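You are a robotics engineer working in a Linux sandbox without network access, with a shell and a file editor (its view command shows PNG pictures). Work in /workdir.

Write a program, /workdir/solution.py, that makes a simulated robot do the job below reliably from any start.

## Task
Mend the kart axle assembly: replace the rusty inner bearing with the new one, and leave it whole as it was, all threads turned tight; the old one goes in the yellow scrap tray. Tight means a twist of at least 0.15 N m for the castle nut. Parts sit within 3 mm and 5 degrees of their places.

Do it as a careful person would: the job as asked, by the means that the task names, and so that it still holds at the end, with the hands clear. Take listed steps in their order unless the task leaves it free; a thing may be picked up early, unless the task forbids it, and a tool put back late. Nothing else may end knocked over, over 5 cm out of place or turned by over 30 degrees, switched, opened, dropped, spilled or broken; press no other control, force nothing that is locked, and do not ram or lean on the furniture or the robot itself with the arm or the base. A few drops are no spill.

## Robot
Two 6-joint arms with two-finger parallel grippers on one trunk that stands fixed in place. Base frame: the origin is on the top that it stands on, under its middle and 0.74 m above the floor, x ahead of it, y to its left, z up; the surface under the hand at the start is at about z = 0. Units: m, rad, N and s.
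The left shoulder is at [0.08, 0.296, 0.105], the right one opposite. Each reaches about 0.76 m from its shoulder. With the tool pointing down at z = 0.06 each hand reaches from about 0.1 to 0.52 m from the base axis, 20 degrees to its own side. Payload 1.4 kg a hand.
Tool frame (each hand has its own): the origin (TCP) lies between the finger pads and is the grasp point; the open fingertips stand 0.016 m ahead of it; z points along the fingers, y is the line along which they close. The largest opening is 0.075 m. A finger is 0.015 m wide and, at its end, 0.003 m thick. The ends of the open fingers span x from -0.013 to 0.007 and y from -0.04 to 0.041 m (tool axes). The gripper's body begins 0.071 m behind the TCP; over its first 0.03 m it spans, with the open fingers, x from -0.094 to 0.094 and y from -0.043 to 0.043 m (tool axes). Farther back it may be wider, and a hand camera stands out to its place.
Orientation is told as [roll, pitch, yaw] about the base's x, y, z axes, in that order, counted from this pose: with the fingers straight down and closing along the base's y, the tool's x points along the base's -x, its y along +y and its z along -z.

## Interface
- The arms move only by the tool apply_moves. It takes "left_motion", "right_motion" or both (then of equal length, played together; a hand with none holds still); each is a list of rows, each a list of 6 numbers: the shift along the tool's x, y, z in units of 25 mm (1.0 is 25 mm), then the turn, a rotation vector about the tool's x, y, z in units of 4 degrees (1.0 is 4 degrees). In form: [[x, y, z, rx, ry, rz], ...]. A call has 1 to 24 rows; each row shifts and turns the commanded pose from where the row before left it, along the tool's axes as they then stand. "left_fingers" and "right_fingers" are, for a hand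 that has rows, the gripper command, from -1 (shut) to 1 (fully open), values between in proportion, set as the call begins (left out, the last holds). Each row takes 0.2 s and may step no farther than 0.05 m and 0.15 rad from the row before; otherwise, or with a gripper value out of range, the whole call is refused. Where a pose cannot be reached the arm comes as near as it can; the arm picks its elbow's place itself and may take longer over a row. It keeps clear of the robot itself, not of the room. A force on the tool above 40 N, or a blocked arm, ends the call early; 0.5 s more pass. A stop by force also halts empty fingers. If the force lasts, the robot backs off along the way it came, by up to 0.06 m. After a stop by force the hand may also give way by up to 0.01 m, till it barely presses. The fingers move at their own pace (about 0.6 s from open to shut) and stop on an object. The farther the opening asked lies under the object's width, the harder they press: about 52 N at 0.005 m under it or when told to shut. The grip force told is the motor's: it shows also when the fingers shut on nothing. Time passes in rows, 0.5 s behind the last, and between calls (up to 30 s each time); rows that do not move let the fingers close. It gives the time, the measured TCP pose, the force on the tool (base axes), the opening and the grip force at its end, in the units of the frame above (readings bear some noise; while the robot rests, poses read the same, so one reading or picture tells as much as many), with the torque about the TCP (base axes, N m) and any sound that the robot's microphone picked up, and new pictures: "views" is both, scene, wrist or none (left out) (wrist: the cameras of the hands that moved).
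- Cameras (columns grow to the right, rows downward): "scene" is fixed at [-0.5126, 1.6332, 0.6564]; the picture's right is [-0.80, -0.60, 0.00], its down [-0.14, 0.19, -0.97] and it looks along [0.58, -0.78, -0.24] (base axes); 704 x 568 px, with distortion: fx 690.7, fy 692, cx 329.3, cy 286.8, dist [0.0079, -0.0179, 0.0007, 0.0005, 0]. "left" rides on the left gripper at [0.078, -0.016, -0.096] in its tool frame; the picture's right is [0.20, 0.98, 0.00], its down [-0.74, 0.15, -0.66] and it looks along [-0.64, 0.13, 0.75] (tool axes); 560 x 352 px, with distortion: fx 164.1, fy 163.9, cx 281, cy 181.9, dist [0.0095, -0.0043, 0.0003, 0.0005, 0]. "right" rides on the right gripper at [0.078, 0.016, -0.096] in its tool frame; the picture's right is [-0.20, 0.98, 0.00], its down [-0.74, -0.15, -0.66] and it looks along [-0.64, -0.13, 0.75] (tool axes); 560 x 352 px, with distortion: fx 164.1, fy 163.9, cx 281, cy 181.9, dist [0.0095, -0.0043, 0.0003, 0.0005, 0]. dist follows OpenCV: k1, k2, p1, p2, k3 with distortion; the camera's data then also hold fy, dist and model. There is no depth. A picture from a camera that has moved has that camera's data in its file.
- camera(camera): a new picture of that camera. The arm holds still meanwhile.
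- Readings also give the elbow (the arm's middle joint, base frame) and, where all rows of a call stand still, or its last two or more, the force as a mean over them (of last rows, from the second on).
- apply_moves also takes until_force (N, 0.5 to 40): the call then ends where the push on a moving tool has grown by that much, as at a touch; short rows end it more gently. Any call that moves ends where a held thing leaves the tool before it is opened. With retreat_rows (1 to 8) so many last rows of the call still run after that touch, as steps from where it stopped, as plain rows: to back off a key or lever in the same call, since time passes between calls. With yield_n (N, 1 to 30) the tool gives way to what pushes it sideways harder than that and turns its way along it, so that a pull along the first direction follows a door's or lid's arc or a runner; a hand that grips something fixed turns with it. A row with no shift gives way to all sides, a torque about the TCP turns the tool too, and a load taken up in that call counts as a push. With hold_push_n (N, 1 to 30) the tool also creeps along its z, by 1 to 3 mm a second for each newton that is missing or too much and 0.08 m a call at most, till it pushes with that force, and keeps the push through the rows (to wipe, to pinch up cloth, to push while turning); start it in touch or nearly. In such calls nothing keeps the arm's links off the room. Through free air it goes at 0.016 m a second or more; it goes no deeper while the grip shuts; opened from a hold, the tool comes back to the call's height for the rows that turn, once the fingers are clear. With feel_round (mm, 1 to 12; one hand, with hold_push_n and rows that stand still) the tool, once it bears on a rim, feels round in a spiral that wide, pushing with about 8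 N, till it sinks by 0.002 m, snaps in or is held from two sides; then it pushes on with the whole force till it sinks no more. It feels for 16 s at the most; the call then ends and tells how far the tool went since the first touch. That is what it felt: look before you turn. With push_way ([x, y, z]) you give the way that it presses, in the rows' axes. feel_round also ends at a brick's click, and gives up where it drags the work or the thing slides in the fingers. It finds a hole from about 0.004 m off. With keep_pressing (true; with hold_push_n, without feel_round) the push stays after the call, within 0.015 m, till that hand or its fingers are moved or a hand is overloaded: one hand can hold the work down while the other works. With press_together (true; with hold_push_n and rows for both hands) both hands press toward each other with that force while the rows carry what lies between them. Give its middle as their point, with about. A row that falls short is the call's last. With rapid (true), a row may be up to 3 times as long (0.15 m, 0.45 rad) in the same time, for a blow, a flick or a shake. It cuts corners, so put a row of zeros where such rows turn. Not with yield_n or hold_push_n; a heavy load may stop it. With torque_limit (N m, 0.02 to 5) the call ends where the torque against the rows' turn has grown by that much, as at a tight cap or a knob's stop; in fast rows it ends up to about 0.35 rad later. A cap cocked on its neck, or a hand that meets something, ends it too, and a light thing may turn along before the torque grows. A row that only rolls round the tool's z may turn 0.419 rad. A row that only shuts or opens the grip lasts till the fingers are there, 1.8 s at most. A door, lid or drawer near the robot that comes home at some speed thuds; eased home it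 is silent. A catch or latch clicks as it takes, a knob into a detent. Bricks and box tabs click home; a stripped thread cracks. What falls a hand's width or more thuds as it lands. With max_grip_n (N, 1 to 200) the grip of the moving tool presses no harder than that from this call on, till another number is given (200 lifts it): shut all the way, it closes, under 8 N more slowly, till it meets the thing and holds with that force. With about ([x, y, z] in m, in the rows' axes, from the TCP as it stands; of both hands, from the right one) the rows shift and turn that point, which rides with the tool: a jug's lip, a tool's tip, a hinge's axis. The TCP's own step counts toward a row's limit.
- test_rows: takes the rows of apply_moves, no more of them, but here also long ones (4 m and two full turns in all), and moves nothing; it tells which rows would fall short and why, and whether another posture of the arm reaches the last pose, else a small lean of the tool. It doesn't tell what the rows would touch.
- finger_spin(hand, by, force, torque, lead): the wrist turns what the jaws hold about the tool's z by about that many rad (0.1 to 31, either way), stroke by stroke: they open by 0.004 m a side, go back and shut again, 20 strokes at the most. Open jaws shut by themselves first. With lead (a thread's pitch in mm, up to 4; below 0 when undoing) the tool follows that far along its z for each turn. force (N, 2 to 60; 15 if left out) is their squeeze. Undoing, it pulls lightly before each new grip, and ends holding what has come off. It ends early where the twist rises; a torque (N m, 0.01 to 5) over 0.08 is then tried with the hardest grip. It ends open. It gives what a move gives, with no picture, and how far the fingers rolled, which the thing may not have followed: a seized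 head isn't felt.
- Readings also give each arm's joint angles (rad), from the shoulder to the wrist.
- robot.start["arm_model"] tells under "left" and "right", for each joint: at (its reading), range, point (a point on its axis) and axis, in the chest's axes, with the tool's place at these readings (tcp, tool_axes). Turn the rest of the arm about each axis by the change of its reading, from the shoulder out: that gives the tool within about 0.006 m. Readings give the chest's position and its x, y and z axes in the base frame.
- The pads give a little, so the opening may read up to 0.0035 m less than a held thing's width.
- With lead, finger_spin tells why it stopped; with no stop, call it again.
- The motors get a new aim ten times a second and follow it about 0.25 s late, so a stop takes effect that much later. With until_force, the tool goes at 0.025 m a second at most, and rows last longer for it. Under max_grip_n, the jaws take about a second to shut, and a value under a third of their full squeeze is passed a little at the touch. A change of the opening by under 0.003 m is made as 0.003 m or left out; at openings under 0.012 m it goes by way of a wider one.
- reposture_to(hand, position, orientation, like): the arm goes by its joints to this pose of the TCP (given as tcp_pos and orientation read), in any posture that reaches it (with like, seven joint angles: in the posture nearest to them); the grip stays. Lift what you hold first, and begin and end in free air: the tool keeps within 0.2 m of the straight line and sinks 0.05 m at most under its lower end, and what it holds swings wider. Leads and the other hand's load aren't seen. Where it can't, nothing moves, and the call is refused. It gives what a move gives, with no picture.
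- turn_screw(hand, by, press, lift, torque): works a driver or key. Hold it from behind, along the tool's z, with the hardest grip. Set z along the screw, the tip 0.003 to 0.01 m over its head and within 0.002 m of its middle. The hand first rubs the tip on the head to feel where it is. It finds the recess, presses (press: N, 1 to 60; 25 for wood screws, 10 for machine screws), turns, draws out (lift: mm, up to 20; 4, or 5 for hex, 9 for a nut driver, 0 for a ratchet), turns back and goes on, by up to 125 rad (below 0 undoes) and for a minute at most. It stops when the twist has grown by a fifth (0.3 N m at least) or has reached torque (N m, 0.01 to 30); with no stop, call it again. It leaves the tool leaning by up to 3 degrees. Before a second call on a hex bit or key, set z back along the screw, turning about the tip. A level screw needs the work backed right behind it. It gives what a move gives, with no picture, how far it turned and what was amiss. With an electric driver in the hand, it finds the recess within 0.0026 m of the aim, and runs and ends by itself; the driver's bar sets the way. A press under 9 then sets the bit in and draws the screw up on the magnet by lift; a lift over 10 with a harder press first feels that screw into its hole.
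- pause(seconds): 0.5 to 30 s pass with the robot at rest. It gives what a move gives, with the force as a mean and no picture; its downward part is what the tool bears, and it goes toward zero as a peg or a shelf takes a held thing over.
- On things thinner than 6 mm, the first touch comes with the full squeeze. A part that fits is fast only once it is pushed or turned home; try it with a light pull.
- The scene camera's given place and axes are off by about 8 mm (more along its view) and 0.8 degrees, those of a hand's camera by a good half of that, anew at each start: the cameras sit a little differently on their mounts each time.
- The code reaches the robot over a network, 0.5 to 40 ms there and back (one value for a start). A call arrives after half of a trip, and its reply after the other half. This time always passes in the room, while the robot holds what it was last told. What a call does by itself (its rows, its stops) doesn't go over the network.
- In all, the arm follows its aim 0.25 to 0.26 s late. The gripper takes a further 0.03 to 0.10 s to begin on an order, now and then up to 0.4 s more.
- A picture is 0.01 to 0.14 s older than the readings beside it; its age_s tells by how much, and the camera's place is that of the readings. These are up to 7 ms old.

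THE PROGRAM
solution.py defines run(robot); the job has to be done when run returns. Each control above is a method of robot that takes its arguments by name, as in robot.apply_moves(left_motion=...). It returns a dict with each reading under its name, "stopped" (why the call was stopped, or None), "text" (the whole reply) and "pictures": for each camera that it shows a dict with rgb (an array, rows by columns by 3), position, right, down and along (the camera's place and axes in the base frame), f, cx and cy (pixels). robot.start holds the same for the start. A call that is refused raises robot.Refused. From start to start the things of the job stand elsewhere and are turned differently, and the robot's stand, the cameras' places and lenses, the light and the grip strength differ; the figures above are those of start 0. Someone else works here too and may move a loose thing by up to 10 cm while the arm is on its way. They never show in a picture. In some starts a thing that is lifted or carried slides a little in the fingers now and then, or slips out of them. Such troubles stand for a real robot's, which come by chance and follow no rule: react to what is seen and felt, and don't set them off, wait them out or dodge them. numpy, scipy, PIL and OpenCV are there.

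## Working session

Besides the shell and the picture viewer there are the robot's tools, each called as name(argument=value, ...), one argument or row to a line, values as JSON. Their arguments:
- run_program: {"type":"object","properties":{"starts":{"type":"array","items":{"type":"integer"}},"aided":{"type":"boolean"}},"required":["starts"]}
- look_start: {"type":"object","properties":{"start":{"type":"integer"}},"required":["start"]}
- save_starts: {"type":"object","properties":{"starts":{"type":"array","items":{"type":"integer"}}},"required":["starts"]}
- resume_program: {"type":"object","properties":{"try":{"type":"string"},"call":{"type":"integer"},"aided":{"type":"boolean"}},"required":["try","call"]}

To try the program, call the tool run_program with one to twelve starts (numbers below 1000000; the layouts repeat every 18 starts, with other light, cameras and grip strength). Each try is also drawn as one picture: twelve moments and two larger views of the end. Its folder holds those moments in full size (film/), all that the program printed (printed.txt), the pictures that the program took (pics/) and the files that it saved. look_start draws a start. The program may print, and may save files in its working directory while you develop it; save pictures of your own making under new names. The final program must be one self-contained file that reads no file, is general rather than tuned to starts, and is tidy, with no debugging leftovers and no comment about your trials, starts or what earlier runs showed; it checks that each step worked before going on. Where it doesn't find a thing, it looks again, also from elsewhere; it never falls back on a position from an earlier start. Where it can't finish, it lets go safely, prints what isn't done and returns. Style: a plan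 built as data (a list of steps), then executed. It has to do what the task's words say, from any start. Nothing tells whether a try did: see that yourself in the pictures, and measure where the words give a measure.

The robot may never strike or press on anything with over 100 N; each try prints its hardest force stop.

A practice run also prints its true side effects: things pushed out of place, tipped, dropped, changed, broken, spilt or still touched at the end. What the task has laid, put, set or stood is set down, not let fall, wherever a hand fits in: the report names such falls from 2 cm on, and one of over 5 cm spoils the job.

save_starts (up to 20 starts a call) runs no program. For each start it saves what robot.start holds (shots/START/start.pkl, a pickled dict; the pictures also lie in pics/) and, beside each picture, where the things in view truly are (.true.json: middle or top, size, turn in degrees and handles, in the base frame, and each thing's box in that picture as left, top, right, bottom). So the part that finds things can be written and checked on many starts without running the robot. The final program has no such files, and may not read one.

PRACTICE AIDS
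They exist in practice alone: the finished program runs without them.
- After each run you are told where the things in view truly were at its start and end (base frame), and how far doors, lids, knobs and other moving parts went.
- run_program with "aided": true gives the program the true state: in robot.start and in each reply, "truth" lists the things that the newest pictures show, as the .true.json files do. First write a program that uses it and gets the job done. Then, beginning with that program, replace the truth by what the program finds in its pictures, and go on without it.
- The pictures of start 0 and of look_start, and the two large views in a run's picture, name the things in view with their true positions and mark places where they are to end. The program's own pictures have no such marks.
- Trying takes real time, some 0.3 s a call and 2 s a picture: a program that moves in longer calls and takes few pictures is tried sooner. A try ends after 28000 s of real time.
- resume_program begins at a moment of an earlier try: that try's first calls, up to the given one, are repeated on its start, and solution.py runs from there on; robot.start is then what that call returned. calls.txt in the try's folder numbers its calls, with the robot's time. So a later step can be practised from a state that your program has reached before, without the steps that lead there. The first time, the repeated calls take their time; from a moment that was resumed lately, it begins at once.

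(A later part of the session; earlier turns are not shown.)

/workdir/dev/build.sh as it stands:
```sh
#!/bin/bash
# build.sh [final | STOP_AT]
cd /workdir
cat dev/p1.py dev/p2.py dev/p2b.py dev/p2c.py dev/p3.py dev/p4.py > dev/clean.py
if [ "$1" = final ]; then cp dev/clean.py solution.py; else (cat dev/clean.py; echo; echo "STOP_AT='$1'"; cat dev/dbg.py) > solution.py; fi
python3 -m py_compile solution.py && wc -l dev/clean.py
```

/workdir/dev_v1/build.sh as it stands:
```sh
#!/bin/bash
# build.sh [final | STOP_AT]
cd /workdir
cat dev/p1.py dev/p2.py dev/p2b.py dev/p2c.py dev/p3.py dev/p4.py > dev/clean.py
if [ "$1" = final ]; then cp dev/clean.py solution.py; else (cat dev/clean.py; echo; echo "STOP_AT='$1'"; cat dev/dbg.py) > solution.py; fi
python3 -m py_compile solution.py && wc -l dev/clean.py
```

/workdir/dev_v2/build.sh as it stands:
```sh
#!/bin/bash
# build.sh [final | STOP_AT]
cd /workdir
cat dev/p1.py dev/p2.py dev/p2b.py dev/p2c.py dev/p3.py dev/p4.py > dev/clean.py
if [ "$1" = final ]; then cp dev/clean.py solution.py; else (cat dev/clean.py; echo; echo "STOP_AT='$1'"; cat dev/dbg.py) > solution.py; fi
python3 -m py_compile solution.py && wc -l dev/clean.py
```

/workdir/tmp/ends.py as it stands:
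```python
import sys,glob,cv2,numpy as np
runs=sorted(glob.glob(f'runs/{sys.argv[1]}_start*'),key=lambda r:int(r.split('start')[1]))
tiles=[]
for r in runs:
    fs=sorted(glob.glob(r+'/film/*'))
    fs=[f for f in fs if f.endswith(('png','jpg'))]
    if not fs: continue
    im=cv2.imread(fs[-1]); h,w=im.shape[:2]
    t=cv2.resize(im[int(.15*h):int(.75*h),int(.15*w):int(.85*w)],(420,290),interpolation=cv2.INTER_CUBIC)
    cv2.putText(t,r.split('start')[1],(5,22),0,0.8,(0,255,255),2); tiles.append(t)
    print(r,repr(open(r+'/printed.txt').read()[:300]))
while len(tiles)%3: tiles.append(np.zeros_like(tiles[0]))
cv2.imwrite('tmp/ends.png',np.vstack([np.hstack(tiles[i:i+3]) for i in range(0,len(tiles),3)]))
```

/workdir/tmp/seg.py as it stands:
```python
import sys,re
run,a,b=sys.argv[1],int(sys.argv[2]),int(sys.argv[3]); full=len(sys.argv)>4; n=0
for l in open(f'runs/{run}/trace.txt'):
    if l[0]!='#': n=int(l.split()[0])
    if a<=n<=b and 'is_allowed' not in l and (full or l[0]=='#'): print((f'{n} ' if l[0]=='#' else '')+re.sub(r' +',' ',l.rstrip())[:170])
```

run_program(
  starts=[129,124,7,9,6,15],
  aided=true,
)

```text
start 129: the program ran to its end; ended at 2168 s after 1739 calls; force stops 0; side effects: none; picture: runs/050_start129/film.png
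truly, at the start (base frame, m): new bearing middle [0.105, 0.057, 0.006], turned 74.0 degrees; kart hub middle [0.165, -0.07, 0.066], turned -90.0 degrees; dust cap middle [0.165, -0.07, 0.11], turned -90.0 degrees; yellow scrap tray top [0.27, 0.15, 0.004], turned -90.0 degrees; motor leaflet middle [0.49, 0.391, 0.133], turned 180.0 degrees; yellow scrap tray middle [0.27, 0.15, 0.014], turned -90.0 degrees; carton leaflet middle [0.39, -0.571, 0.133], turned 0.0 degrees; kart axle leaflet middle [0.512, -0.008, 0.133], turned -108.0 degrees; new spark plug middle [0.188, 0.565, 0.049], turned 180.0 degrees; reed block middle [0.122, 0.565, 0.027], turned 180.0 degrees; parts block middle [0.11, 0.565, 0.013], turned 180.0 degrees; filter dish middle [0.2, 0.665, 0.006], turned 180.0 degrees
truly, at the end (base frame, m): new bearing middle [0.165, -0.07, 0.042], turned -11.0 degrees; bearing spacer tube middle [0.286, -0.152, 0.012], turned -89.0 degrees; kart hub middle [0.266, -0.253, 0.028], turned -143.0 degrees; flanged outer bearing middle [0.185, 0.05, 0.008], turned -120.0 degrees; axle collar middle [0.286, -0.011, 0.005], turned -69.0 degrees; castle nut middle [0.244, -0.172, 0.008], turned -173.0 degrees; dust cap middle [0.285, -0.072, 0.025], turned -110.0 degrees; rusty inner bearing middle [0.271, 0.15, 0.01], turned -93.0 degrees; yellow scrap tray top [0.27, 0.15, 0.004], turned -90.0 degrees; kart axle leaflet middle [0.51, -0.006, 0.133], turned -108.0 degrees; yellow scrap tray middle [0.27, 0.15, 0.014], turned -90.0 degrees; motor leaflet middle [0.49, 0.391, 0.133], turned 180.0 degrees; reed block middle [0.122, 0.565, 0.027], turned 180.0 degrees; parts block middle [0.11, 0.565, 0.013], turned 180.0 degrees; small carburetor middle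 [0.035, 0.565, 0.064], turned 180.0 degrees; carton leaflet middle [0.39, -0.571, 0.133], turned 0.0 degrees
GAVE UP spacer
end 2168s calls 1613 cpu 179 [('r', True), ('l', True)]

start 124: the program ran to its end; ended at 1034 s after 864 calls; force stops 0; side effects: none; picture: runs/050_start124/film.png
truly, at the start (base frame, m): new bearing middle [0.085, -0.146, 0.006], turned 140.0 degrees; kart hub middle [0.215, -0.12, 0.066], turned -90.0 degrees; dust cap middle [0.215, -0.12, 0.11], turned -90.0 degrees; yellow scrap tray top [0.32, 0.1, 0.004], turned -90.0 degrees; yellow scrap tray middle [0.32, 0.1, 0.014], turned -90.0 degrees; motor leaflet middle [0.54, 0.341, 0.133], turned 180.0 degrees; kart axle leaflet middle [0.532, -0.031, 0.133], turned -78.0 degrees; new spark plug middle [0.238, 0.515, 0.049], turned 180.0 degrees; carton leaflet middle [0.44, -0.621, 0.133], turned 0.0 degrees; reed block middle [0.172, 0.515, 0.027], turned 180.0 degrees; parts block middle [0.16, 0.515, 0.013], turned 180.0 degrees; finned cylinder middle [0.653, 0.526, 0.026], turned -174.0 degrees; small carburetor middle [0.085, 0.515, 0.064], turned 180.0 degrees; filter dish middle [0.25, 0.615, 0.006], turned 180.0 degrees
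truly, at the end (base frame, m): new bearing middle [0.215, -0.12, 0.042], turned 175.0 degrees; bearing spacer tube middle [0.215, -0.12, 0.066], turned -86.0 degrees; kart hub middle [0.173, 0.059, 0.028], turned -66.0 degrees; flanged outer bearing middle [0.133, -0.022, 0.008], turned -63.0 degrees; axle collar middle [0.315, -0.204, 0.005], turned -118.0 degrees; castle nut middle [0.093, -0.081, 0.008], turned -128.0 degrees; dust cap middle [0.254, -0.243, 0.025], turned -123.0 degrees; rusty inner bearing middle [0.324, 0.105, 0.01], turned -81.0 degrees; yellow scrap tray middle [0.32, 0.1, 0.014], turned -90.0 degrees; kart axle leaflet middle [0.54, -0.029, 0.133], turned -77.0 degrees; new spark plug middle [0.238, 0.515, 0.049], turned 180.0 degrees; motor leaflet middle [0.54, 0.341, 0.133], turned 180.0 degrees; reed block middle [0.172, 0.515, 0.027], turned 180.0 degrees; parts block middle [0.16, 0.515, 0.013], turned 180.0 degrees; small carburetor middle [0.085, 0.515, 0.064], turned 180.0 degrees
end 1034s calls 822 cpu 74 [('r', True), ('l', True)]

start 7: the program ran to its end; ended at 905 s after 785 calls; force stops 0; side effects: none; picture: runs/050_start7/film.png
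truly, at the start (base frame, m): new bearing middle [0.435, -0.226, 0.006], turned -22.0 degrees; kart hub middle [0.315, -0.12, 0.066], turned -90.0 degrees; dust cap middle [0.315, -0.12, 0.11], turned -90.0 degrees; yellow scrap tray top [0.42, 0.1, 0.004], turned -90.0 degrees; yellow scrap tray middle [0.42, 0.1, 0.014], turned -90.0 degrees; motor leaflet middle [0.64, 0.341, 0.133], turned 180.0 degrees; kart axle leaflet middle [0.588, -0.008, 0.133], turned -89.0 degrees; new spark plug middle [0.338, 0.515, 0.049], turned 180.0 degrees; reed block middle [0.272, 0.515, 0.027], turned 180.0 degrees; parts block middle [0.26, 0.515, 0.013], turned 180.0 degrees; carton leaflet middle [0.54, -0.621, 0.133], turned 0.0 degrees; small carburetor middle [0.185, 0.515, 0.064], turned 180.0 degrees; filter dish middle [0.35, 0.615, 0.006], turned 180.0 degrees
truly, at the end (base frame, m): new bearing middle [0.315, -0.12, 0.042], turned 1.0 degrees; bearing spacer tube middle [0.315, -0.12, 0.066], turned -69.0 degrees; kart hub middle [0.213, 0.039, 0.028], turned -60.0 degrees; flanged outer bearing middle [0.294, -0.001, 0.008], turned -73.0 degrees; axle collar middle [0.213, -0.061, 0.005], turned -69.0 degrees; castle nut middle [0.313, -0.243, 0.008], turned -78.0 degrees; dust cap middle [0.192, -0.122, 0.025], turned -72.0 degrees; rusty inner bearing middle [0.422, 0.101, 0.01], turned -78.0 degrees; yellow scrap tray top [0.42, 0.1, 0.004], turned -90.0 degrees; yellow scrap tray middle [0.42, 0.1, 0.014], turned -90.0 degrees; kart axle leaflet middle [0.588, -0.008, 0.133], turned -89.0 degrees; small carburetor middle [0.185, 0.515, 0.064], turned 180.0 degrees; new spark plug middle [0.338, 0.515, 0.049], turned 180.0 degrees; reed block middle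 [0.272, 0.515, 0.027], turned 180.0 degrees; parts block middle [0.26, 0.515, 0.013], turned 180.0 degrees
end 905s calls 760 cpu 64 [('r', True), ('l', False)]

start 9: the program ran to its end; ended at 1464 s after 1267 calls; force stops 0; side effects: none; picture: runs/050_start9/film.png
truly, at the start (base frame, m): new bearing middle [0.111, 0.151, 0.006], turned -5.0 degrees; kart hub middle [0.215, 0.03, 0.066], turned -90.0 degrees; dust cap middle [0.215, 0.03, 0.11], turned -90.0 degrees; yellow scrap tray top [0.32, 0.25, 0.004], turned -90.0 degrees; yellow scrap tray middle [0.32, 0.25, 0.014], turned -90.0 degrees; carton leaflet middle [0.44, -0.471, 0.133], turned 0.0 degrees; kart axle leaflet middle [0.535, 0.087, 0.133], turned -103.0 degrees; motor leaflet middle [0.54, 0.491, 0.133], turned 180.0 degrees; new spark plug middle [0.238, 0.665, 0.049], turned 180.0 degrees; reed block middle [0.172, 0.665, 0.027], turned 180.0 degrees
truly, at the end (base frame, m): new bearing middle [0.215, 0.03, 0.042], turned -44.0 degrees; bearing spacer tube middle [0.215, 0.03, 0.066], turned -163.0 degrees; kart hub middle [0.275, -0.109, 0.028], turned -91.0 degrees; flanged outer bearing middle [0.135, -0.069, 0.008], turned -108.0 degrees; axle collar middle [0.114, 0.094, 0.005], turned -110.0 degrees; castle nut middle [0.215, 0.151, 0.008], turned -17.0 degrees; dust cap middle [0.335, 0.031, 0.025], turned -74.0 degrees; rusty inner bearing middle [0.322, 0.251, 0.01], turned -41.0 degrees; yellow scrap tray top [0.321, 0.251, 0.004], turned -90.0 degrees; yellow scrap tray middle [0.321, 0.251, 0.014], turned -90.0 degrees; kart axle leaflet middle [0.535, 0.087, 0.133], turned -103.0 degrees; carton leaflet middle [0.44, -0.471, 0.133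], turned 0.0 degrees
end 1464s calls 1154 cpu 160 [('l', True), ('r', True)]

start 6: the program ran to its end; ended at 792 s after 659 calls; force stops 0; side effects: none; picture: runs/050_start6/film.png
truly, at the start (base frame, m): new bearing middle [0.203, -0.173, 0.006], turned 59.0 degrees; kart hub middle [0.215, -0.02, 0.066], turned -90.0 degrees; dust cap middle [0.215, -0.02, 0.11], turned -90.0 degrees; yellow scrap tray top [0.32, 0.2, 0.004], turned -90.0 degrees; yellow scrap tray middle [0.32, 0.2, 0.014], turned -90.0 degrees; motor leaflet middle [0.54, 0.441, 0.133], turned 180.0 degrees; carton leaflet middle [0.44, -0.521, 0.133], turned 0.0 degrees; kart axle leaflet middle [0.52, -0.041, 0.133], turned -98.0 degrees; new spark plug middle [0.238, 0.615, 0.049], turned 180.0 degrees; reed block middle [0.172, 0.615, 0.027], turned 180.0 degrees; parts block middle [0.16, 0.615, 0.013], turned 180.0 degrees; finned cylinder middle [0.653, 0.626, 0.026], turned -174.0 degrees; small carburetor middle [0.085, 0.615, 0.064], turned 180.0 degrees
truly, at the end (base frame, m): new bearing middle [0.215, -0.02, 0.042], turned 44.0 degrees; bearing spacer tube middle [0.215, -0.02, 0.066], turned -11.0 degrees; kart hub middle [0.153, 0.118, 0.028], turned -74.0 degrees; flanged outer bearing middle [0.094, -0.042, 0.008], turned -69.0 degrees; axle collar middle [0.276, -0.123, 0.005], turned -111.0 degrees; castle nut middle [0.153, -0.123, 0.008], turned -149.0 degrees; dust cap middle [0.334, -0.024, 0.025], turned -106.0 degrees; rusty inner bearing middle [0.323, 0.205, 0.01], turned -88.0 degrees; yellow scrap tray top [0.32, 0.2, 0.004], turned -90.0 degrees; yellow scrap tray middle [0.32, 0.2, 0.014], turned -90.0 degrees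; kart axle leaflet middle [0.52, -0.041, 0.133], turned -98.0 degrees; motor leaflet middle [0.54, 0.441, 0.133], turned 180.0 degrees; new spark plug middle [0.238, 0.615, 0.049], turned 180.0 degrees
end 792s calls 636 cpu 55 [('r', True), ('l', False)]

start 15: the program ran to its end; ended at 951 s after 892 calls; force stops 0; side effects: none; picture: runs/050_start15/film.png
truly, at the start (base frame, m): new bearing middle [0.283, -0.065, 0.006], turned 19.0 degrees; kart hub middle [0.265, 0.03, 0.066], turned -90.0 degrees; dust cap middle [0.265, 0.03, 0.11], turned -90.0 degrees; yellow scrap tray top [0.37, 0.25, 0.004], turned -90.0 degrees; yellow scrap tray middle [0.37, 0.25, 0.014], turned -90.0 degrees; carton leaflet middle [0.49, -0.471, 0.133], turned 0.0 degrees; kart axle leaflet middle [0.582, 0.119, 0.133], turned -89.0 degrees; motor leaflet middle [0.59, 0.491, 0.133], turned 180.0 degrees; new spark plug middle [0.288, 0.665, 0.049], turned 180.0 degrees; small returns carton front top flap middle [0.415, -0.691, 0.004], turned to 0.0 degrees (shut 90.0, open 0.0); small returns carton left top flap middle [0.38, -0.695, 0.01], turned to 0.0 degrees (shut 90.0, open 0.0); reed block middle [0.222, 0.665, 0.027], turned 180.0 degrees; label feeder middle [0.18, -0.654, 0.038], turned 0.0 degrees; parts block middle [0.21, 0.665, 0.013], turned 180.0 degrees
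truly, at the end (base frame, m): new bearing middle [0.265, 0.03, 0.042], turned 32.0 degrees; bearing spacer tube middle [0.265, 0.03, 0.066], turned -135.0 degrees; kart hub middle [0.143, -0.089, 0.028], turned -116.0 degrees; flanged outer bearing middle [0.262, 0.152, 0.008], turned -74.0 degrees; axle collar middle [0.325, 0.132, 0.005], turned -71.0 degrees; castle nut middle [0.205, 0.131, 0.008], turned -141.0 degrees; dust cap middle [0.144, 0.031, 0.025], turned -110.0 degrees; rusty inner bearing middle [0.376, 0.25, 0.01], turned -49.0 degrees; yellow scrap tray top [0.37, 0.25, 0.004], turned -90.0 degrees; yellow scrap tray middle [0.37, 0.25, 0.014], turned -90.0 degrees; kart axle leaflet middle [0.582, 0.119, 0.133], turned -89.0 degrees; carton leaflet middle [0.49, -0.471, 0.133], turned 0.0 degrees
truly, parts that move: small returns carton front top flap turns from 90 (shut) to 0 (open) degrees: 0 at the start, 0 to 0 on the way, 0 at the end; small returns carton left top flap turns from 90 (shut) to 0 (open) degrees: 0 at the start, 0 to 0 on the way, 0 at the end
end 951s calls 738 cpu 90 [('l', True), ('r', True)]
```

```bash
cd /workdir; dev/build.sh final; grep -c "DROP" runs/050_*/trace.txt | tr '\n' ' '; echo; grep -c "leant" runs/050_*/trace.txt | tr '\n' ' '; echo; n=$(awk '/^[0-9]/{n=$1} /DROP/{m=n} END{print m}' runs/050_start129/trace.txt); python3 tmp/seg.py 050_start129 $n 3000 | grep "DROP\|!!!!\|close_on\|free_spot" | cut -c1-110 | head -24
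```

```text
1784 dev/clean.py
runs/050_start124/trace.txt:3 runs/050_start129/trace.txt:3 runs/050_start15/trace.txt:3 runs/050_start6/trace.txt:3 runs/050_start7/trace.txt:3 runs/050_start9/trace.txt:3 
runs/050_start124/trace.txt:7 runs/050_start129/trace.txt:7 runs/050_start15/trace.txt:0 runs/050_start6/trace.txt:0 runs/050_start7/trace.txt:0 runs/050_start9/trace.txt:0 
580 # * DROP spacer [ 63.5 -34.1 93.1]
582 # !!!! mount spacer Lost('the spacer is lost or out of reach')
586 # >>> close_on spacer [175.9 -38.1 0. ] -0.2888 0.55
601 # = free_spot -> None
601 # = free_spot -> ([120. -80. 0.],0.0037)
614 # >>> close_on spacer [121.4 -80.1 0. ] 0.0037 0.6
628 # = free_spot -> None
628 # = free_spot -> ([120. -80. 0.],0.0037)
663 # >>> close_on spacer [117.8 -83.2 0. ] 0.0037 0.6
682 # = free_spot -> ([ 0. 200. 0.],-2.4526)
690 # !!!! mount spacer Mishap('the spacer met something on the way down')
691 # = free_spot -> None
691 # = free_spot -> ([-100. 140. 0.],-2.0866)
705 # >>> close_on spacer [-101.9 149.1 0. ] -2.0866 0.3
720 # = free_spot -> ([-100. 160. 0.],-0.5786)
737 # >>> close_on spacer [-94.7 167.9 0. ] 2.563 0.6
754 # = free_spot -> None
754 # = free_spot -> ([120. -80. 0.],0.0037)
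772 # >>> close_on spacer [123.6 -82.9 0. ] 0.0037 0.6
794 # = free_spot -> None
794 # = free_spot -> ([-100. 140. 0.],-2.0866)
808 # >>> close_on spacer [-98.8 147.6 0. ] -2.0866 0.3
822 # = free_spot -> ([-100. 160. 0.],-0.5786)
839 # >>> close_on spacer [-96.2 165.7 0. ] 2.563 0.6
```

```bash
cd /workdir; cp solution.py dev/final_d.py; diff dev/final_c.py solution.py | grep "^>" | cut -c1-160; grep -n "truth\|dbg\|open(\|STOP_AT\|pickle" solution.py; md5sum solution.py
```

```text
>     untipped: object = None     # the load as it was taken up, if this one is tipped
>         return replace(self, offset=offset, lean=lean, tilt=self.tilt - 1 if self.part.on_side() else 0, untipped=self)
>             return min(part.hold, part.radius - 0.005)
>     def is_askew(self, part, yaw):
>         """Whether a loose part may come to sit at any angle in fingers that take it with this yaw."""
>         return self.is_on_plate(part) or (self.tilt(part) == 1 and abs(self.axes[part] @ heading(yaw)) < 0.95)
> 
> def anywhere(spot, yaw):
>     return True
> 
> 
>     def choose_grip(self, part, point, leans, *ignored, axis=None):
>         bench, tips = self.bench, point[2] + self.bench.hold(part)
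>         plate = ["plate"] if tips >= PLATE_TOP else []
>             along = [bearing(sign * (bench.axes[part] if axis is None else axis)) for sign in (-1, 1)]
>             shifting = [grip for grip in grips if grip[2] not in TIPPING_LEANS]
>             grips = [(hand, yaw, lean) for yaw in along for hand in leans for lean in leans[hand]] + shifting
>             if self.has_room(hand, grasp(point, tips, yaw, lean), part, *ignored, *plate):
>                     and (not choosy or (not overlap(self.reserved, load.part.drums(spot), 0.015) and suits(spot, yaw)))
>                 self.park(lambda spot, yaw: self.choose_grip(part, spot, leans, axis=heading(yaw)))
>                 self.park(lambda spot, yaw: np.linalg.norm(spot - place) > 0.15)
>             hand.take(part, point + UP * left * flat, bench.is_askew(part, yaw))
>     def park(self, suits=anywhere):
>         if hand.load.untipped:
>             place = self.free_spot(anywhere)
>             hand.load, self.cramped = hand.load.untipped, hand
616305e12ec7cc0e0240e3dd4b66e0f0  solution.py
```

run_program(
  starts=[142,143,144,145,146,147,148,149,150,151,152,153],
)

```text
start 142: the program ran to its end; ended at 980 s after 751 calls; force stops 0; side effects: none; picture: runs/051_start142/film.png
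truly, at the start (base frame, m): new bearing middle [0.085, -0.146, 0.006], turned 140.0 degrees; kart hub middle [0.215, -0.12, 0.066], turned -90.0 degrees; dust cap middle [0.215, -0.12, 0.11], turned -90.0 degrees; yellow scrap tray top [0.32, 0.1, 0.004], turned -90.0 degrees; yellow scrap tray middle [0.32, 0.1, 0.014], turned -90.0 degrees; motor leaflet middle [0.54, 0.341, 0.133], turned 180.0 degrees; kart axle leaflet middle [0.532, -0.031, 0.133], turned -78.0 degrees; carton leaflet middle [0.44, -0.621, 0.133], turned 0.0 degrees; new spark plug middle [0.238, 0.515, 0.049], turned 180.0 degrees; reed block middle [0.172, 0.515, 0.027], turned 180.0 degrees; parts block middle [0.16, 0.515, 0.013], turned 180.0 degrees; finned cylinder middle [0.653, 0.526, 0.026], turned -174.0 degrees; small carburetor middle [0.085, 0.515, 0.064], turned 180.0 degrees; filter dish middle [0.25, 0.615, 0.006], turned 180.0 degrees
truly, at the end (base frame, m): new bearing middle [0.215, -0.12, 0.042], turned 175.0 degrees; bearing spacer tube middle [0.215, -0.12, 0.066], turned -93.0 degrees; kart hub middle [0.215, -0.121, 0.066], turned -89.0 degrees; axle collar middle [0.215, -0.12, 0.106], turned -92.0 degrees; dust cap middle [0.215, -0.121, 0.11], turned -89.0 degrees; rusty inner bearing middle [0.322, 0.102, 0.01], turned -79.0 degrees; new spark plug middle [0.238, 0.515, 0.049], turned 180.0 degrees; motor leaflet middle [0.54, 0.341, 0.133], turned 180.0 degrees; reed block middle [0.172, 0.515, 0.027], turned 180.0 degrees; yellow scrap tray middle [0.32, 0.1, 0.014], turned -90.0 degrees; parts block middle [0.16, 0.515, 0.013], turned 180.0 degrees; small carburetor middle [0.085, 0.515, 0.064], turned 180.0 degrees; kart axle leaflet middle [0.532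, -0.031, 0.133], turned -78.0 degrees

start 143: the program ran to its end; ended at 913 s after 704 calls; force stops 0; side effects: none; picture: runs/051_start143/film.png
truly, at the start (base frame, m): new bearing middle [0.417, -0.163, 0.006], turned -120.0 degrees; kart hub middle [0.315, 0.08, 0.066], turned -90.0 degrees; dust cap middle [0.315, 0.08, 0.11], turned -90.0 degrees; yellow scrap tray top [0.42, 0.3, 0.004], turned -90.0 degrees; yellow scrap tray middle [0.42, 0.3, 0.014], turned -90.0 degrees; carton leaflet middle [0.54, -0.421, 0.133], turned 0.0 degrees; kart axle leaflet middle [0.635, 0.062, 0.133], turned -84.0 degrees; motor leaflet middle [0.64, 0.541, 0.133], turned 180.0 degrees; label feeder middle [0.23, -0.604, 0.038], turned 0.0 degrees; small returns carton back top flap middle [0.615, -0.641, 0.013], turned to 0.0 degrees (shut 90.0, open 0.0); new spark plug middle [0.338, 0.715, 0.049], turned 180.0 degrees; reed block middle [0.272, 0.715, 0.027], turned 180.0 degrees
truly, at the end (base frame, m): kart hub middle [0.315, 0.08, 0.066], turned -90.0 degrees; dust cap middle [0.315, 0.08, 0.11], turned -89.0 degrees; rusty inner bearing middle [0.426, 0.301, 0.01], turned -47.0 degrees; yellow scrap tray top [0.422, 0.301, 0.004], turned -91.0 degrees; yellow scrap tray middle [0.422, 0.301, 0.014], turned -91.0 degrees; carton leaflet middle [0.54, -0.421, 0.133], turned 0.0 degrees; label feeder middle [0.23, -0.604, 0.038], turned 0.0 degrees
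truly, parts that move: small returns carton back top flap turns from 90 (shut) to 0 (open) degrees: 0 at the start, 0 to 0 on the way, 0 at the end

start 144: the program ran to its end; ended at 935 s after 691 calls; force stops 0; side effects: none; picture: runs/051_start144/film.png
truly, at the start (base frame, m): new bearing middle [0.183, -0.222, 0.006], turned 43.0 degrees; kart hub middle [0.265, -0.12, 0.066], turned -90.0 degrees; dust cap middle [0.265, -0.12, 0.11], turned -90.0 degrees; yellow scrap tray top [0.37, 0.1, 0.004], turned -90.0 degrees; yellow scrap tray middle [0.37, 0.1, 0.014], turned -90.0 degrees; motor leaflet middle [0.59, 0.341, 0.133], turned 180.0 degrees; kart axle leaflet middle [0.545, -0.096, 0.133], turned -87.0 degrees; new spark plug middle [0.288, 0.515, 0.049], turned 180.0 degrees; carton leaflet middle [0.49, -0.621, 0.133], turned 0.0 degrees; reed block middle [0.222, 0.515, 0.027], turned 180.0 degrees; parts block middle [0.21, 0.515, 0.013], turned 180.0 degrees; filter dish middle [0.3, 0.615, 0.006], turned 180.0 degrees; pleated filter middle [0.21, 0.615, 0.014], turned 180.0 degrees
truly, at the end (base frame, m): new bearing middle [0.265, -0.12, 0.042], turned -18.0 degrees; kart hub middle [0.265, -0.12, 0.066], turned -91.0 degrees; dust cap middle [0.265, -0.12, 0.11], turned -90.0 degrees; rusty inner bearing middle [0.374, 0.102, 0.01], turned -80.0 degrees; yellow scrap tray top [0.37, 0.1, 0.004], turned -90.0 degrees; new spark plug middle [0.288, 0.515, 0.049], turned 180.0 degrees; reed block middle [0.222, 0.515, 0.027], turned 180.0 degrees; small carburetor middle [0.135, 0.515, 0.064], turned 180.0 degrees; parts block middle [0.21, 0.515, 0.013], turned 180.0 degrees; yellow scrap tray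 middle [0.37, 0.1, 0.014], turned -90.0 degrees; kart axle leaflet middle [0.545, -0.096, 0.133], turned -87.0 degrees; motor leaflet middle [0.59, 0.341, 0.133], turned 180.0 degrees; pleated filter middle [0.21, 0.615, 0.014], turned 180.0 degrees

start 145: the program ran to its end; ended at 892 s after 662 calls; force stops 0; side effects: none; picture: runs/051_start145/film.png
truly, at the start (base frame, m): new bearing middle [0.124, -0.026, 0.006], turned 114.0 degrees; kart hub middle [0.265, -0.07, 0.066], turned -90.0 degrees; dust cap middle [0.265, -0.07, 0.11], turned -90.0 degrees; yellow scrap tray top [0.37, 0.15, 0.004], turned -90.0 degrees; yellow scrap tray middle [0.37, 0.15, 0.014], turned -90.0 degrees; new spark plug middle [0.288, 0.565, 0.049], turned 180.0 degrees; reed block middle [0.222, 0.565, 0.027], turned 180.0 degrees; carton leaflet middle [0.49, -0.571, 0.133], turned 0.0 degrees; parts block middle [0.21, 0.565, 0.013], turned 180.0 degrees; motor leaflet middle [0.59, 0.391, 0.133], turned 180.0 degrees; small carburetor middle [0.135, 0.565, 0.064], turned 180.0 degrees; kart axle leaflet middle [0.601, -0.028, 0.133], turned -79.0 degrees; filter dish middle [0.3, 0.665, 0.006], turned 180.0 degrees; pleated filter middle [0.21, 0.665, 0.014], turned 180.0 degrees; filter cover middle [0.12, 0.655, 0.005], turned 180.0 degrees
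truly, at the end (base frame, m): new bearing middle [0.265, -0.07, 0.042], turned 85.0 degrees; kart hub middle [0.264, -0.07, 0.066], turned -89.0 degrees; dust cap middle [0.264, -0.07, 0.11], turned -89.0 degrees; rusty inner bearing middle [0.374, 0.156, 0.01], turned -84.0 degrees; yellow scrap tray top [0.37, 0.15, 0.004], turned -90.0 degrees; yellow scrap tray middle [0.37, 0.15, 0.014], turned -90.0 degrees; new spark plug middle [0.288, 0.565, 0.049], turned 180.0 degrees; reed block middle [0.222, 0.565, 0.027], turned 180.0 degrees; small carburetor middle [0.135, 0.565, 0.064], turned 180.0 degrees; parts block middle [0.21, 0.565, 0.013], turned 180.0 degrees; motor leaflet middle [0.59, 0.391, 0.133], turned 180.0 degrees; carton leaflet middle [0.49, -0.571, 0.133], turned 0.0 degrees

start 146: the program ran to its end; ended at 1093 s after 836 calls; force stops 0; side effects: none; picture: runs/051_start146/film.png
truly, at the start (base frame, m): new bearing middle [0.43, -0.232, 0.006], turned 141.0 degrees; kart hub middle [0.315, 0.03, 0.066], turned -90.0 degrees; dust cap middle [0.315, 0.03, 0.11], turned -90.0 degrees; yellow scrap tray top [0.42, 0.25, 0.004], turned -90.0 degrees; yellow scrap tray middle [0.42, 0.25, 0.014], turned -90.0 degrees; carton leaflet middle [0.54, -0.471, 0.133], turned 0.0 degrees; motor leaflet middle [0.64, 0.491, 0.133], turned 180.0 degrees; kart axle leaflet middle [0.62, 0.001, 0.133], turned -97.0 degrees; new spark plug middle [0.338, 0.665, 0.049], turned 180.0 degrees; reed block middle [0.272, 0.665, 0.027], turned 180.0 degrees; label feeder middle [0.23, -0.654, 0.038], turned 0.0 degrees; parts block middle [0.26, 0.665, 0.013], turned 180.0 degrees; small returns carton left top flap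 middle [0.43, -0.695, 0.01], turned to 0.0 degrees (shut 90.0, open 0.0); small returns carton front top flap middle [0.465, -0.691, 0.004], turned to 0.0 degrees (shut 90.0, open 0.0); small carburetor middle [0.185, 0.665, 0.064], turned 180.0 degrees
truly, at the end (base frame, m): kart hub middle [0.316, 0.03, 0.066], turned -92.0 degrees; dust cap middle [0.316, 0.03, 0.11], turned -90.0 degrees; rusty inner bearing middle [0.425, 0.25, 0.01], turned -52.0 degrees; yellow scrap tray top [0.42, 0.25, 0.004], turned -90.0 degrees; yellow scrap tray middle [0.42, 0.25, 0.014], turned -90.0 degrees; carton leaflet middle [0.54, -0.471, 0.133], turned 0.0 degrees
truly, parts that move: small returns carton left top flap turns from 90 (shut) to 0 (open) degrees: 0 at the start, 0 to 0 on the way, 0 at the end; small returns carton front top flap turns from 90 (shut) to 0 (open) degrees: 0 at the start, 0 to 0 on the way, 0 at the end

start 147: the program ran to its end; ended at 1081 s after 804 calls; force stops 0; side effects: none; picture: runs/051_start147/film.png
truly, at the start (base frame, m): new bearing middle [0.105, 0.057, 0.006], turned 74.0 degrees; kart hub middle [0.165, -0.07, 0.066], turned -90.0 degrees; dust cap middle [0.165, -0.07, 0.11], turned -90.0 degrees; yellow scrap tray top [0.27, 0.15, 0.004], turned -90.0 degrees; motor leaflet middle [0.491, 0.394, 0.133], turned -180.0 degrees; yellow scrap tray middle [0.27, 0.15, 0.014], turned -90.0 degrees; carton leaflet middle [0.39, -0.571, 0.133], turned 0.0 degrees; kart axle leaflet middle [0.512, -0.008, 0.133], turned -108.0 degrees; reed block middle [0.122, 0.565, 0.027], turned 180.0 degrees; parts block middle [0.11, 0.565, 0.013], turned 180.0 degrees; filter dish middle [0.2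, 0.665, 0.006], turned 180.0 degrees
truly, at the end (base frame, m): new bearing middle [0.165, -0.07, 0.042], turned 28.0 degrees; kart hub middle [0.164, -0.069, 0.066], turned -90.0 degrees; dust cap middle [0.164, -0.069, 0.11], turned -88.0 degrees; rusty inner bearing middle [0.271, 0.151, 0.01], turned -91.0 degrees; yellow scrap tray top [0.27, 0.15, 0.004], turned -90.0 degrees; motor leaflet middle [0.491, 0.394, 0.133], turned -180.0 degrees; yellow scrap tray middle [0.27, 0.15, 0.014], turned -90.0 degrees; carton leaflet middle [0.39, -0.571, 0.133], turned 0.0 degrees; reed block middle [0.122, 0.565, 0.027], turned 180.0 degrees; parts block middle [0.11, 0.565, 0.013], turned 180.0 degrees

start 148: the program ran to its end; ended at 1129 s after 938 calls; force stops 0; side effects: none; picture: runs/051_start148/film.png
truly, at the start (base frame, m): new bearing middle [0.351, -0.28, 0.006], turned -118.0 degrees; kart hub middle [0.315, -0.07, 0.066], turned -90.0 degrees; dust cap middle [0.315, -0.07, 0.11], turned -90.0 degrees; yellow scrap tray top [0.42, 0.15, 0.004], turned -90.0 degrees; yellow scrap tray middle [0.42, 0.15, 0.014], turned -90.0 degrees; motor leaflet middle [0.641, 0.396, 0.133], turned 179.0 degrees; new spark plug middle [0.338, 0.565, 0.049], turned 180.0 degrees; reed block middle [0.272, 0.565, 0.027], turned 180.0 degrees; parts block middle [0.26, 0.565, 0.013], turned 180.0 degrees; carton leaflet middle [0.54, -0.571, 0.133], turned 0.0 degrees; small carburetor middle [0.185, 0.565, 0.064], turned 180.0 degrees; kart axle leaflet middle [0.625, -0.028, 0.133], turned -90.0 degrees; filter dish middle [0.35, 0.665, 0.006], turned 180.0 degrees; pleated filter middle [0.26, 0.665, 0.014], turned 180.0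 degrees; filter cover middle [0.17, 0.655, 0.005], turned 180.0 degrees
truly, at the end (base frame, m): kart hub middle [0.315, -0.071, 0.066], turned -91.0 degrees; dust cap middle [0.315, -0.071, 0.11], turned -95.0 degrees; rusty inner bearing middle [0.425, 0.156, 0.01], turned -81.0 degrees; yellow scrap tray top [0.42, 0.15, 0.004], turned -90.0 degrees; small carburetor middle [0.185, 0.565, 0.064], turned 180.0 degrees; yellow scrap tray middle [0.42, 0.15, 0.014], turned -90.0 degrees; new spark plug middle [0.338, 0.565, 0.049], turned 180.0 degrees; reed block middle [0.272, 0.565, 0.027], turned 180.0 degrees; parts block middle [0.26, 0.565, 0.013], turned 180.0 degrees

start 149: the program ran to its end; ended at 944 s after 730 calls; force stops 0; side effects: none; picture: runs/051_start149/film.png
truly, at the start (base frame, m): new bearing middle [0.378, -0.106, 0.006], turned -32.0 degrees; kart hub middle [0.315, 0.03, 0.066], turned -90.0 degrees; dust cap middle [0.315, 0.03, 0.11], turned -90.0 degrees; yellow scrap tray top [0.42, 0.25, 0.004], turned -90.0 degrees; yellow scrap tray middle [0.42, 0.25, 0.014], turned -90.0 degrees; carton leaflet middle [0.54, -0.471, 0.133], turned 0.0 degrees; motor leaflet middle [0.64, 0.491, 0.133], turned 180.0 degrees; kart axle leaflet middle [0.616, 0.038, 0.133], turned -83.0 degrees; new spark plug middle [0.338, 0.665, 0.049], turned 180.0 degrees; reed block middle [0.272, 0.665, 0.027], turned 180.0 degrees; label feeder middle [0.23, -0.654, 0.038], turned 0.0 degrees; parts block middle [0.26, 0.665, 0.013], turned 180.0 degrees; small returns carton left top flap middle [0.43, -0.695, 0.01], turned to 0.0 degrees (shut 90.0, open 0.0); small returns carton front top flap middle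 [0.465, -0.691, 0.004], turned to 0.0 degrees (shut 90.0, open 0.0); small carburetor middle [0.185, 0.665, 0.064], turned 180.0 degrees
truly, at the end (base frame, m): kart hub middle [0.316, 0.03, 0.066], turned -92.0 degrees; dust cap middle [0.316, 0.03, 0.11], turned -90.0 degrees; rusty inner bearing middle [0.423, 0.249, 0.01], turned -52.0 degrees; yellow scrap tray top [0.42, 0.25, 0.004], turned -90.0 degrees; yellow scrap tray middle [0.42, 0.25, 0.014], turned -90.0 degrees; carton leaflet middle [0.54, -0.471, 0.133], turned 0.0 degrees
truly, parts that move: small returns carton left top flap turns from 90 (shut) to 0 (open) degrees: 0 at the start, 0 to 0 on the way, 0 at the end; small returns carton front top flap turns from 90 (shut) to 0 (open) degrees: 0 at the start, 0 to 0 on the way, 0 at the end

start 150: the program ran to its end; ended at 940 s after 741 calls; force stops 0; side effects: none; picture: runs/051_start150/film.png
truly, at the start (base frame, m): new bearing middle [0.203, -0.173, 0.006], turned 59.0 degrees; kart hub middle [0.215, -0.02, 0.066], turned -90.0 degrees; dust cap middle [0.215, -0.02, 0.11], turned -90.0 degrees; yellow scrap tray top [0.32, 0.2, 0.004], turned -90.0 degrees; yellow scrap tray middle [0.32, 0.2, 0.014], turned -90.0 degrees; motor leaflet middle [0.54, 0.441, 0.133], turned 180.0 degrees; carton leaflet middle [0.44, -0.521, 0.133], turned 0.0 degrees; kart axle leaflet middle [0.52, -0.041, 0.133], turned -98.0 degrees; new spark plug middle [0.238, 0.615, 0.049], turned 180.0 degrees; reed block middle [0.172, 0.615, 0.027], turned 180.0 degrees; parts block middle [0.16, 0.615, 0.013], turned 180.0 degrees; finned cylinder middle [0.653, 0.626, 0.026], turned -174.0 degrees; small carburetor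 middle [0.085, 0.615, 0.064], turned 180.0 degrees
truly, at the end (base frame, m): new bearing middle [0.215, -0.02, 0.042], turned 45.0 degrees; kart hub middle [0.215, -0.02, 0.066], turned -90.0 degrees; dust cap middle [0.215, -0.02, 0.11], turned -89.0 degrees; rusty inner bearing middle [0.325, 0.206, 0.01], turned -87.0 degrees; yellow scrap tray top [0.32, 0.2, 0.004], turned -90.0 degrees; yellow scrap tray middle [0.32, 0.2, 0.014], turned -90.0 degrees; carton leaflet middle [0.44, -0.521, 0.133], turned 0.0 degrees; motor leaflet middle [0.54, 0.441, 0.133], turned 180.0 degrees; new spark plug middle [0.238, 0.615, 0.049], turned 180.0 degrees; kart axle leaflet middle [0.52, -0.041, 0.133], turned -98.0 degrees

start 151: the program ran to its end; ended at 1107 s after 943 calls; force stops 0; side effects: none; picture: runs/051_start151/film.png
truly, at the start (base frame, m): new bearing middle [0.435, -0.226, 0.006], turned -22.0 degrees; kart hub middle [0.315, -0.12, 0.066], turned -90.0 degrees; dust cap middle [0.315, -0.12, 0.11], turned -90.0 degrees; yellow scrap tray top [0.42, 0.1, 0.004], turned -90.0 degrees; yellow scrap tray middle [0.42, 0.1, 0.014], turned -90.0 degrees; motor leaflet middle [0.64, 0.341, 0.133], turned 180.0 degrees; kart axle leaflet middle [0.588, -0.008, 0.133], turned -89.0 degrees; new spark plug middle [0.338, 0.515, 0.049], turned 180.0 degrees; reed block middle [0.272, 0.515, 0.027], turned 180.0 degrees; parts block middle [0.26, 0.515, 0.013], turned 180.0 degrees; carton leaflet middle [0.54, -0.621, 0.133], turned 0.0 degrees; small carburetor middle [0.185, 0.515, 0.064], turned 180.0 degrees; filter dish middle [0.35, 0.615, 0.006], turned 180.0 degrees; pleated filter middle [0.26, 0.615, 0.014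], turned 180.0 degrees
truly, at the end (base frame, m): new bearing middle [0.315, -0.12, 0.042], turned 1.0 degrees; kart hub middle [0.315, -0.12, 0.066], turned -91.0 degrees; dust cap middle [0.315, -0.12, 0.11], turned -90.0 degrees; rusty inner bearing middle [0.423, 0.104, 0.01], turned -78.0 degrees; yellow scrap tray top [0.418, 0.101, 0.004], turned -90.0 degrees; small carburetor middle [0.185, 0.515, 0.064], turned 180.0 degrees; new spark plug middle [0.338, 0.515, 0.049], turned 180.0 degrees; reed block middle [0.272, 0.515, 0.027], turned 180.0 degrees; parts block middle [0.26, 0.515, 0.013], turned 180.0 degrees; yellow scrap tray middle [0.418, 0.101, 0.014], turned -90.0 degrees

start 152: the program ran to its end; ended at 1020 s after 777 calls; force stops 0; side effects: none; picture: runs/051_start152/film.png
truly, at the start (base frame, m): new bearing middle [0.39, -0.125, 0.006], turned -106.0 degrees; kart hub middle [0.315, -0.02, 0.066], turned -90.0 degrees; dust cap middle [0.315, -0.02, 0.11], turned -90.0 degrees; yellow scrap tray top [0.42, 0.2, 0.004], turned -90.0 degrees; yellow scrap tray middle [0.42, 0.2, 0.014], turned -90.0 degrees; carton leaflet middle [0.54, -0.521, 0.133], turned 0.0 degrees; motor leaflet middle [0.64, 0.441, 0.133], turned 180.0 degrees; new spark plug middle [0.338, 0.615, 0.049], turned 180.0 degrees; reed block middle [0.272, 0.615, 0.027], turned 180.0 degrees; parts block middle [0.26, 0.615, 0.013], turned 180.0 degrees; kart axle leaflet middle [0.634, 0.016, 0.133], turned -79.0 degrees; small carburetor middle [0.185, 0.615, 0.064], turned 180.0 degrees; filter dish middle [0.35, 0.715, 0.006], turned 180.0 degrees; label feeder middle [0.23, -0.704, 0.038], turned 0.0 degrees
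truly, at the end (base frame, m): new bearing middle [0.315, -0.02, 0.042], turned -86.0 degrees; bearing spacer tube middle [0.315, -0.02, 0.066], turned -94.0 degrees; kart hub middle [0.315, -0.02, 0.066], turned -90.0 degrees; dust cap middle [0.315, -0.02, 0.11], turned -89.0 degrees; rusty inner bearing middle [0.427, 0.2, 0.01], turned -52.0 degrees; yellow scrap tray top [0.42, 0.2, 0.004], turned -90.0 degrees; yellow scrap tray middle [0.42, 0.2, 0.014], turned -90.0 degrees; new spark plug middle [0.338, 0.615, 0.049], turned 180.0 degrees; small carburetor middle [0.185, 0.615, 0.064], turned 180.0 degrees; reed block middle [0.272, 0.615, 0.027], turned 180.0 degrees; carton leaflet middle [0.54, -0.521, 0.133], turned 0.0 degrees; parts block middle [0.26, 0.615, 0.013], turned 180.0 degrees

start 153: the program ran to its end; ended at 927 s after 694 calls; force stops 0; side effects: none; picture: runs/051_start153/film.png
truly, at the start (base frame, m): new bearing middle [0.111, 0.151, 0.006], turned -5.0 degrees; kart hub middle [0.215, 0.03, 0.066], turned -90.0 degrees; dust cap middle [0.215, 0.03, 0.11], turned -90.0 degrees; yellow scrap tray top [0.32, 0.25, 0.004], turned -90.0 degrees; yellow scrap tray middle [0.32, 0.25, 0.014], turned -90.0 degrees; carton leaflet middle [0.44, -0.471, 0.133], turned 0.0 degrees; kart axle leaflet middle [0.535, 0.087, 0.133], turned -103.0 degrees; motor leaflet middle [0.54, 0.491, 0.133], turned 180.0 degrees; new spark plug middle [0.238, 0.665, 0.049], turned 180.0 degrees; reed block middle [0.172, 0.665, 0.027], turned 180.0 degrees
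truly, at the end (base frame, m): kart hub middle [0.215, 0.031, 0.066], turned -93.0 degrees; dust cap middle [0.215, 0.031, 0.11], turned -90.0 degrees; rusty inner bearing middle [0.318, 0.252, 0.01], turned -39.0 degrees; yellow scrap tray top [0.32, 0.25, 0.004], turned -90.0 degrees; yellow scrap tray middle [0.32, 0.25, 0.014], turned -90.0 degrees; carton leaflet middle [0.44, -0.471, 0.133], turned 0.0 degrees; motor leaflet middle [0.54, 0.491, 0.133], turned 180.0 degrees; kart axle leaflet middle [0.535, 0.087, 0.133], turned -103.0 degrees
```

```bash
cd /workdir; md5sum solution.py runs/051_start142/solution.py; python3 tmp/ends.py 051 | tr '\n' ' '; echo; for r in runs/051_start*; do echo -n "${r#runs/051_start}: "; ls $r/pics | grep "png" | grep -v "^000" | sed 's/.png//; s/_left/l/; s/_right/r/' | tr '\n' ' '; echo; done
```

```text
616305e12ec7cc0e0240e3dd4b66e0f0  solution.py
616305e12ec7cc0e0240e3dd4b66e0f0  runs/051_start142/solution.py
runs/051_start142 '' runs/051_start143 '' runs/051_start144 '' runs/051_start145 '' runs/051_start146 '' runs/051_start147 '' runs/051_start148 '' runs/051_start149 '' runs/051_start150 '' runs/051_start151 '' runs/051_start152 '' runs/051_start153 '' 
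142: 007r 010l 017r 019r 022r 024r 026r 029r 032r 034r 037r 039r 052r 082r 085r 216r 218r 242r 244r 266r 268r 297r 299r 326r 329r 343r 355r 362l 364l 366l 368l 370l 372l 374l 377l 379l 381l 384l 436l 442r 489r 492r 536r 538r 541r 572r 575r 611r 614r 760r 763r 805r 
143: 007r 010l 017l 019l 022l 024l 026l 029l 031l 034l 036l 039l 043l 071l 074l 204l 207l 232l 234l 261l 263l 293l 295l 320l 323l 338l 351l 355l 403l 406l 444l 447l 492l 494l 507l 510l 540l 543l 571l 574l 720l 723l 756l 
144: 007r 010l 017r 019r 022r 024r 026r 029r 032r 034r 037r 039r 044r 071r 074r 197r 199r 228r 230r 257r 259r 285r 287r 313r 316r 331r 342r 347r 391r 394r 428r 431r 474r 476r 480r 520r 523r 555r 558r 704r 707r 743r 
145: 007r 009l 016r 018r 021r 023r 025r 028r 030r 033r 035r 038r 042r 075r 078r 204r 206r 236r 238r 260r 262r 288r 290r 313r 316r 331r 344r 347r 385r 389r 427r 430r 471r 473r 477r 502r 506r 535r 538r 673r 676r 712r 
146: 007r 010l 017l 019l 022l 024l 026l 029l 031l 034l 036l 038l 042l 074l 077l 215l 218l 242l 244l 270l 273l 303l 305l 333l 336l 350l 363l 370r 372r 374r 376r 378r 380r 382r 384r 386r 388r 392r 436r 443l 480l 483l 511l 514l 566l 568l 571l 600l 603l 641l 644l 695l 698l 848l 851l 892l 
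147: 007r 010l 017r 020r 022r 024r 026r 029r 032r 034r 037r 039r 043r 069r 072r 198r 200r 224r 226r 252r 254r 279r 282r 306r 309r 324r 337r 340r 388r 391r 429r 432r 449r 452r 466r 469r 512r 514r 527r 547r 550r 586r 589r 623r 626r 666r 670r 818r 821r 858r 
148: 007r 010l 017r 019r 022r 024r 026r 029r 031r 034r 036r 039r 043r 070r 073r 302r 304r 333r 335r 359r 361r 393r 396r 423r 426r 442r 454r 458r 504r 507r 543r 546r 585r 587r 606r 609r 644r 647r 679r 682r 956r 959r 962r 995r 
149: 007r 010l 017l 020l 022l 024l 026l 029l 031l 034l 036l 038l 043l 071l 074l 219l 222l 248l 250l 278l 280l 313l 316l 344l 347l 362l 377l 380l 429l 432l 470l 473l 520l 522l 526l 553l 556l 587l 590l 746l 749l 782l 
150: 007r 010l 017r 019r 022r 024r 026r 029r 031r 034r 036r 039r 043r 075r 078r 218r 220r 248r 250r 276r 279r 305r 307r 329r 332r 348r 362r 366r 415r 418r 465r 468r 510r 512r 515r 553r 557r 584r 587r 756r 759r 795r 
151: 007r 009l 016r 019r 021r 023r 025r 028r 030r 033r 035r 038r 042r 075r 078r 329r 331r 358r 361r 385r 387r 415r 417r 442r 445r 460r 473r 476r 513r 516r 557r 560r 610r 612r 615r 651r 654r 684r 688r 959r 962r 999r 
152: 007r 010l 017r 020r 022r 024r 026r 029r 031r 034r 036r 039r 042r 072r 074r 214r 216r 240r 242r 269r 271r 304r 306r 333r 340l 342l 344l 346l 348l 350l 353l 355l 357l 359l 361l 375l 387l 394r 436r 439r 477r 480r 525r 527r 545r 548r 579r 583r 621r 624r 787r 790r 831r 
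153: 007r 010l 017l 020l 022l 024l 026l 029l 031l 034l 036l 039l 043l 076l 079l 206l 208l 234l 236l 263l 265l 291l 293l 324l 327l 341l 353l 357l 399l 402l 439l 442l 479l 481l 484l 519l 523l 550l 553l 697l 700l 746l 
```

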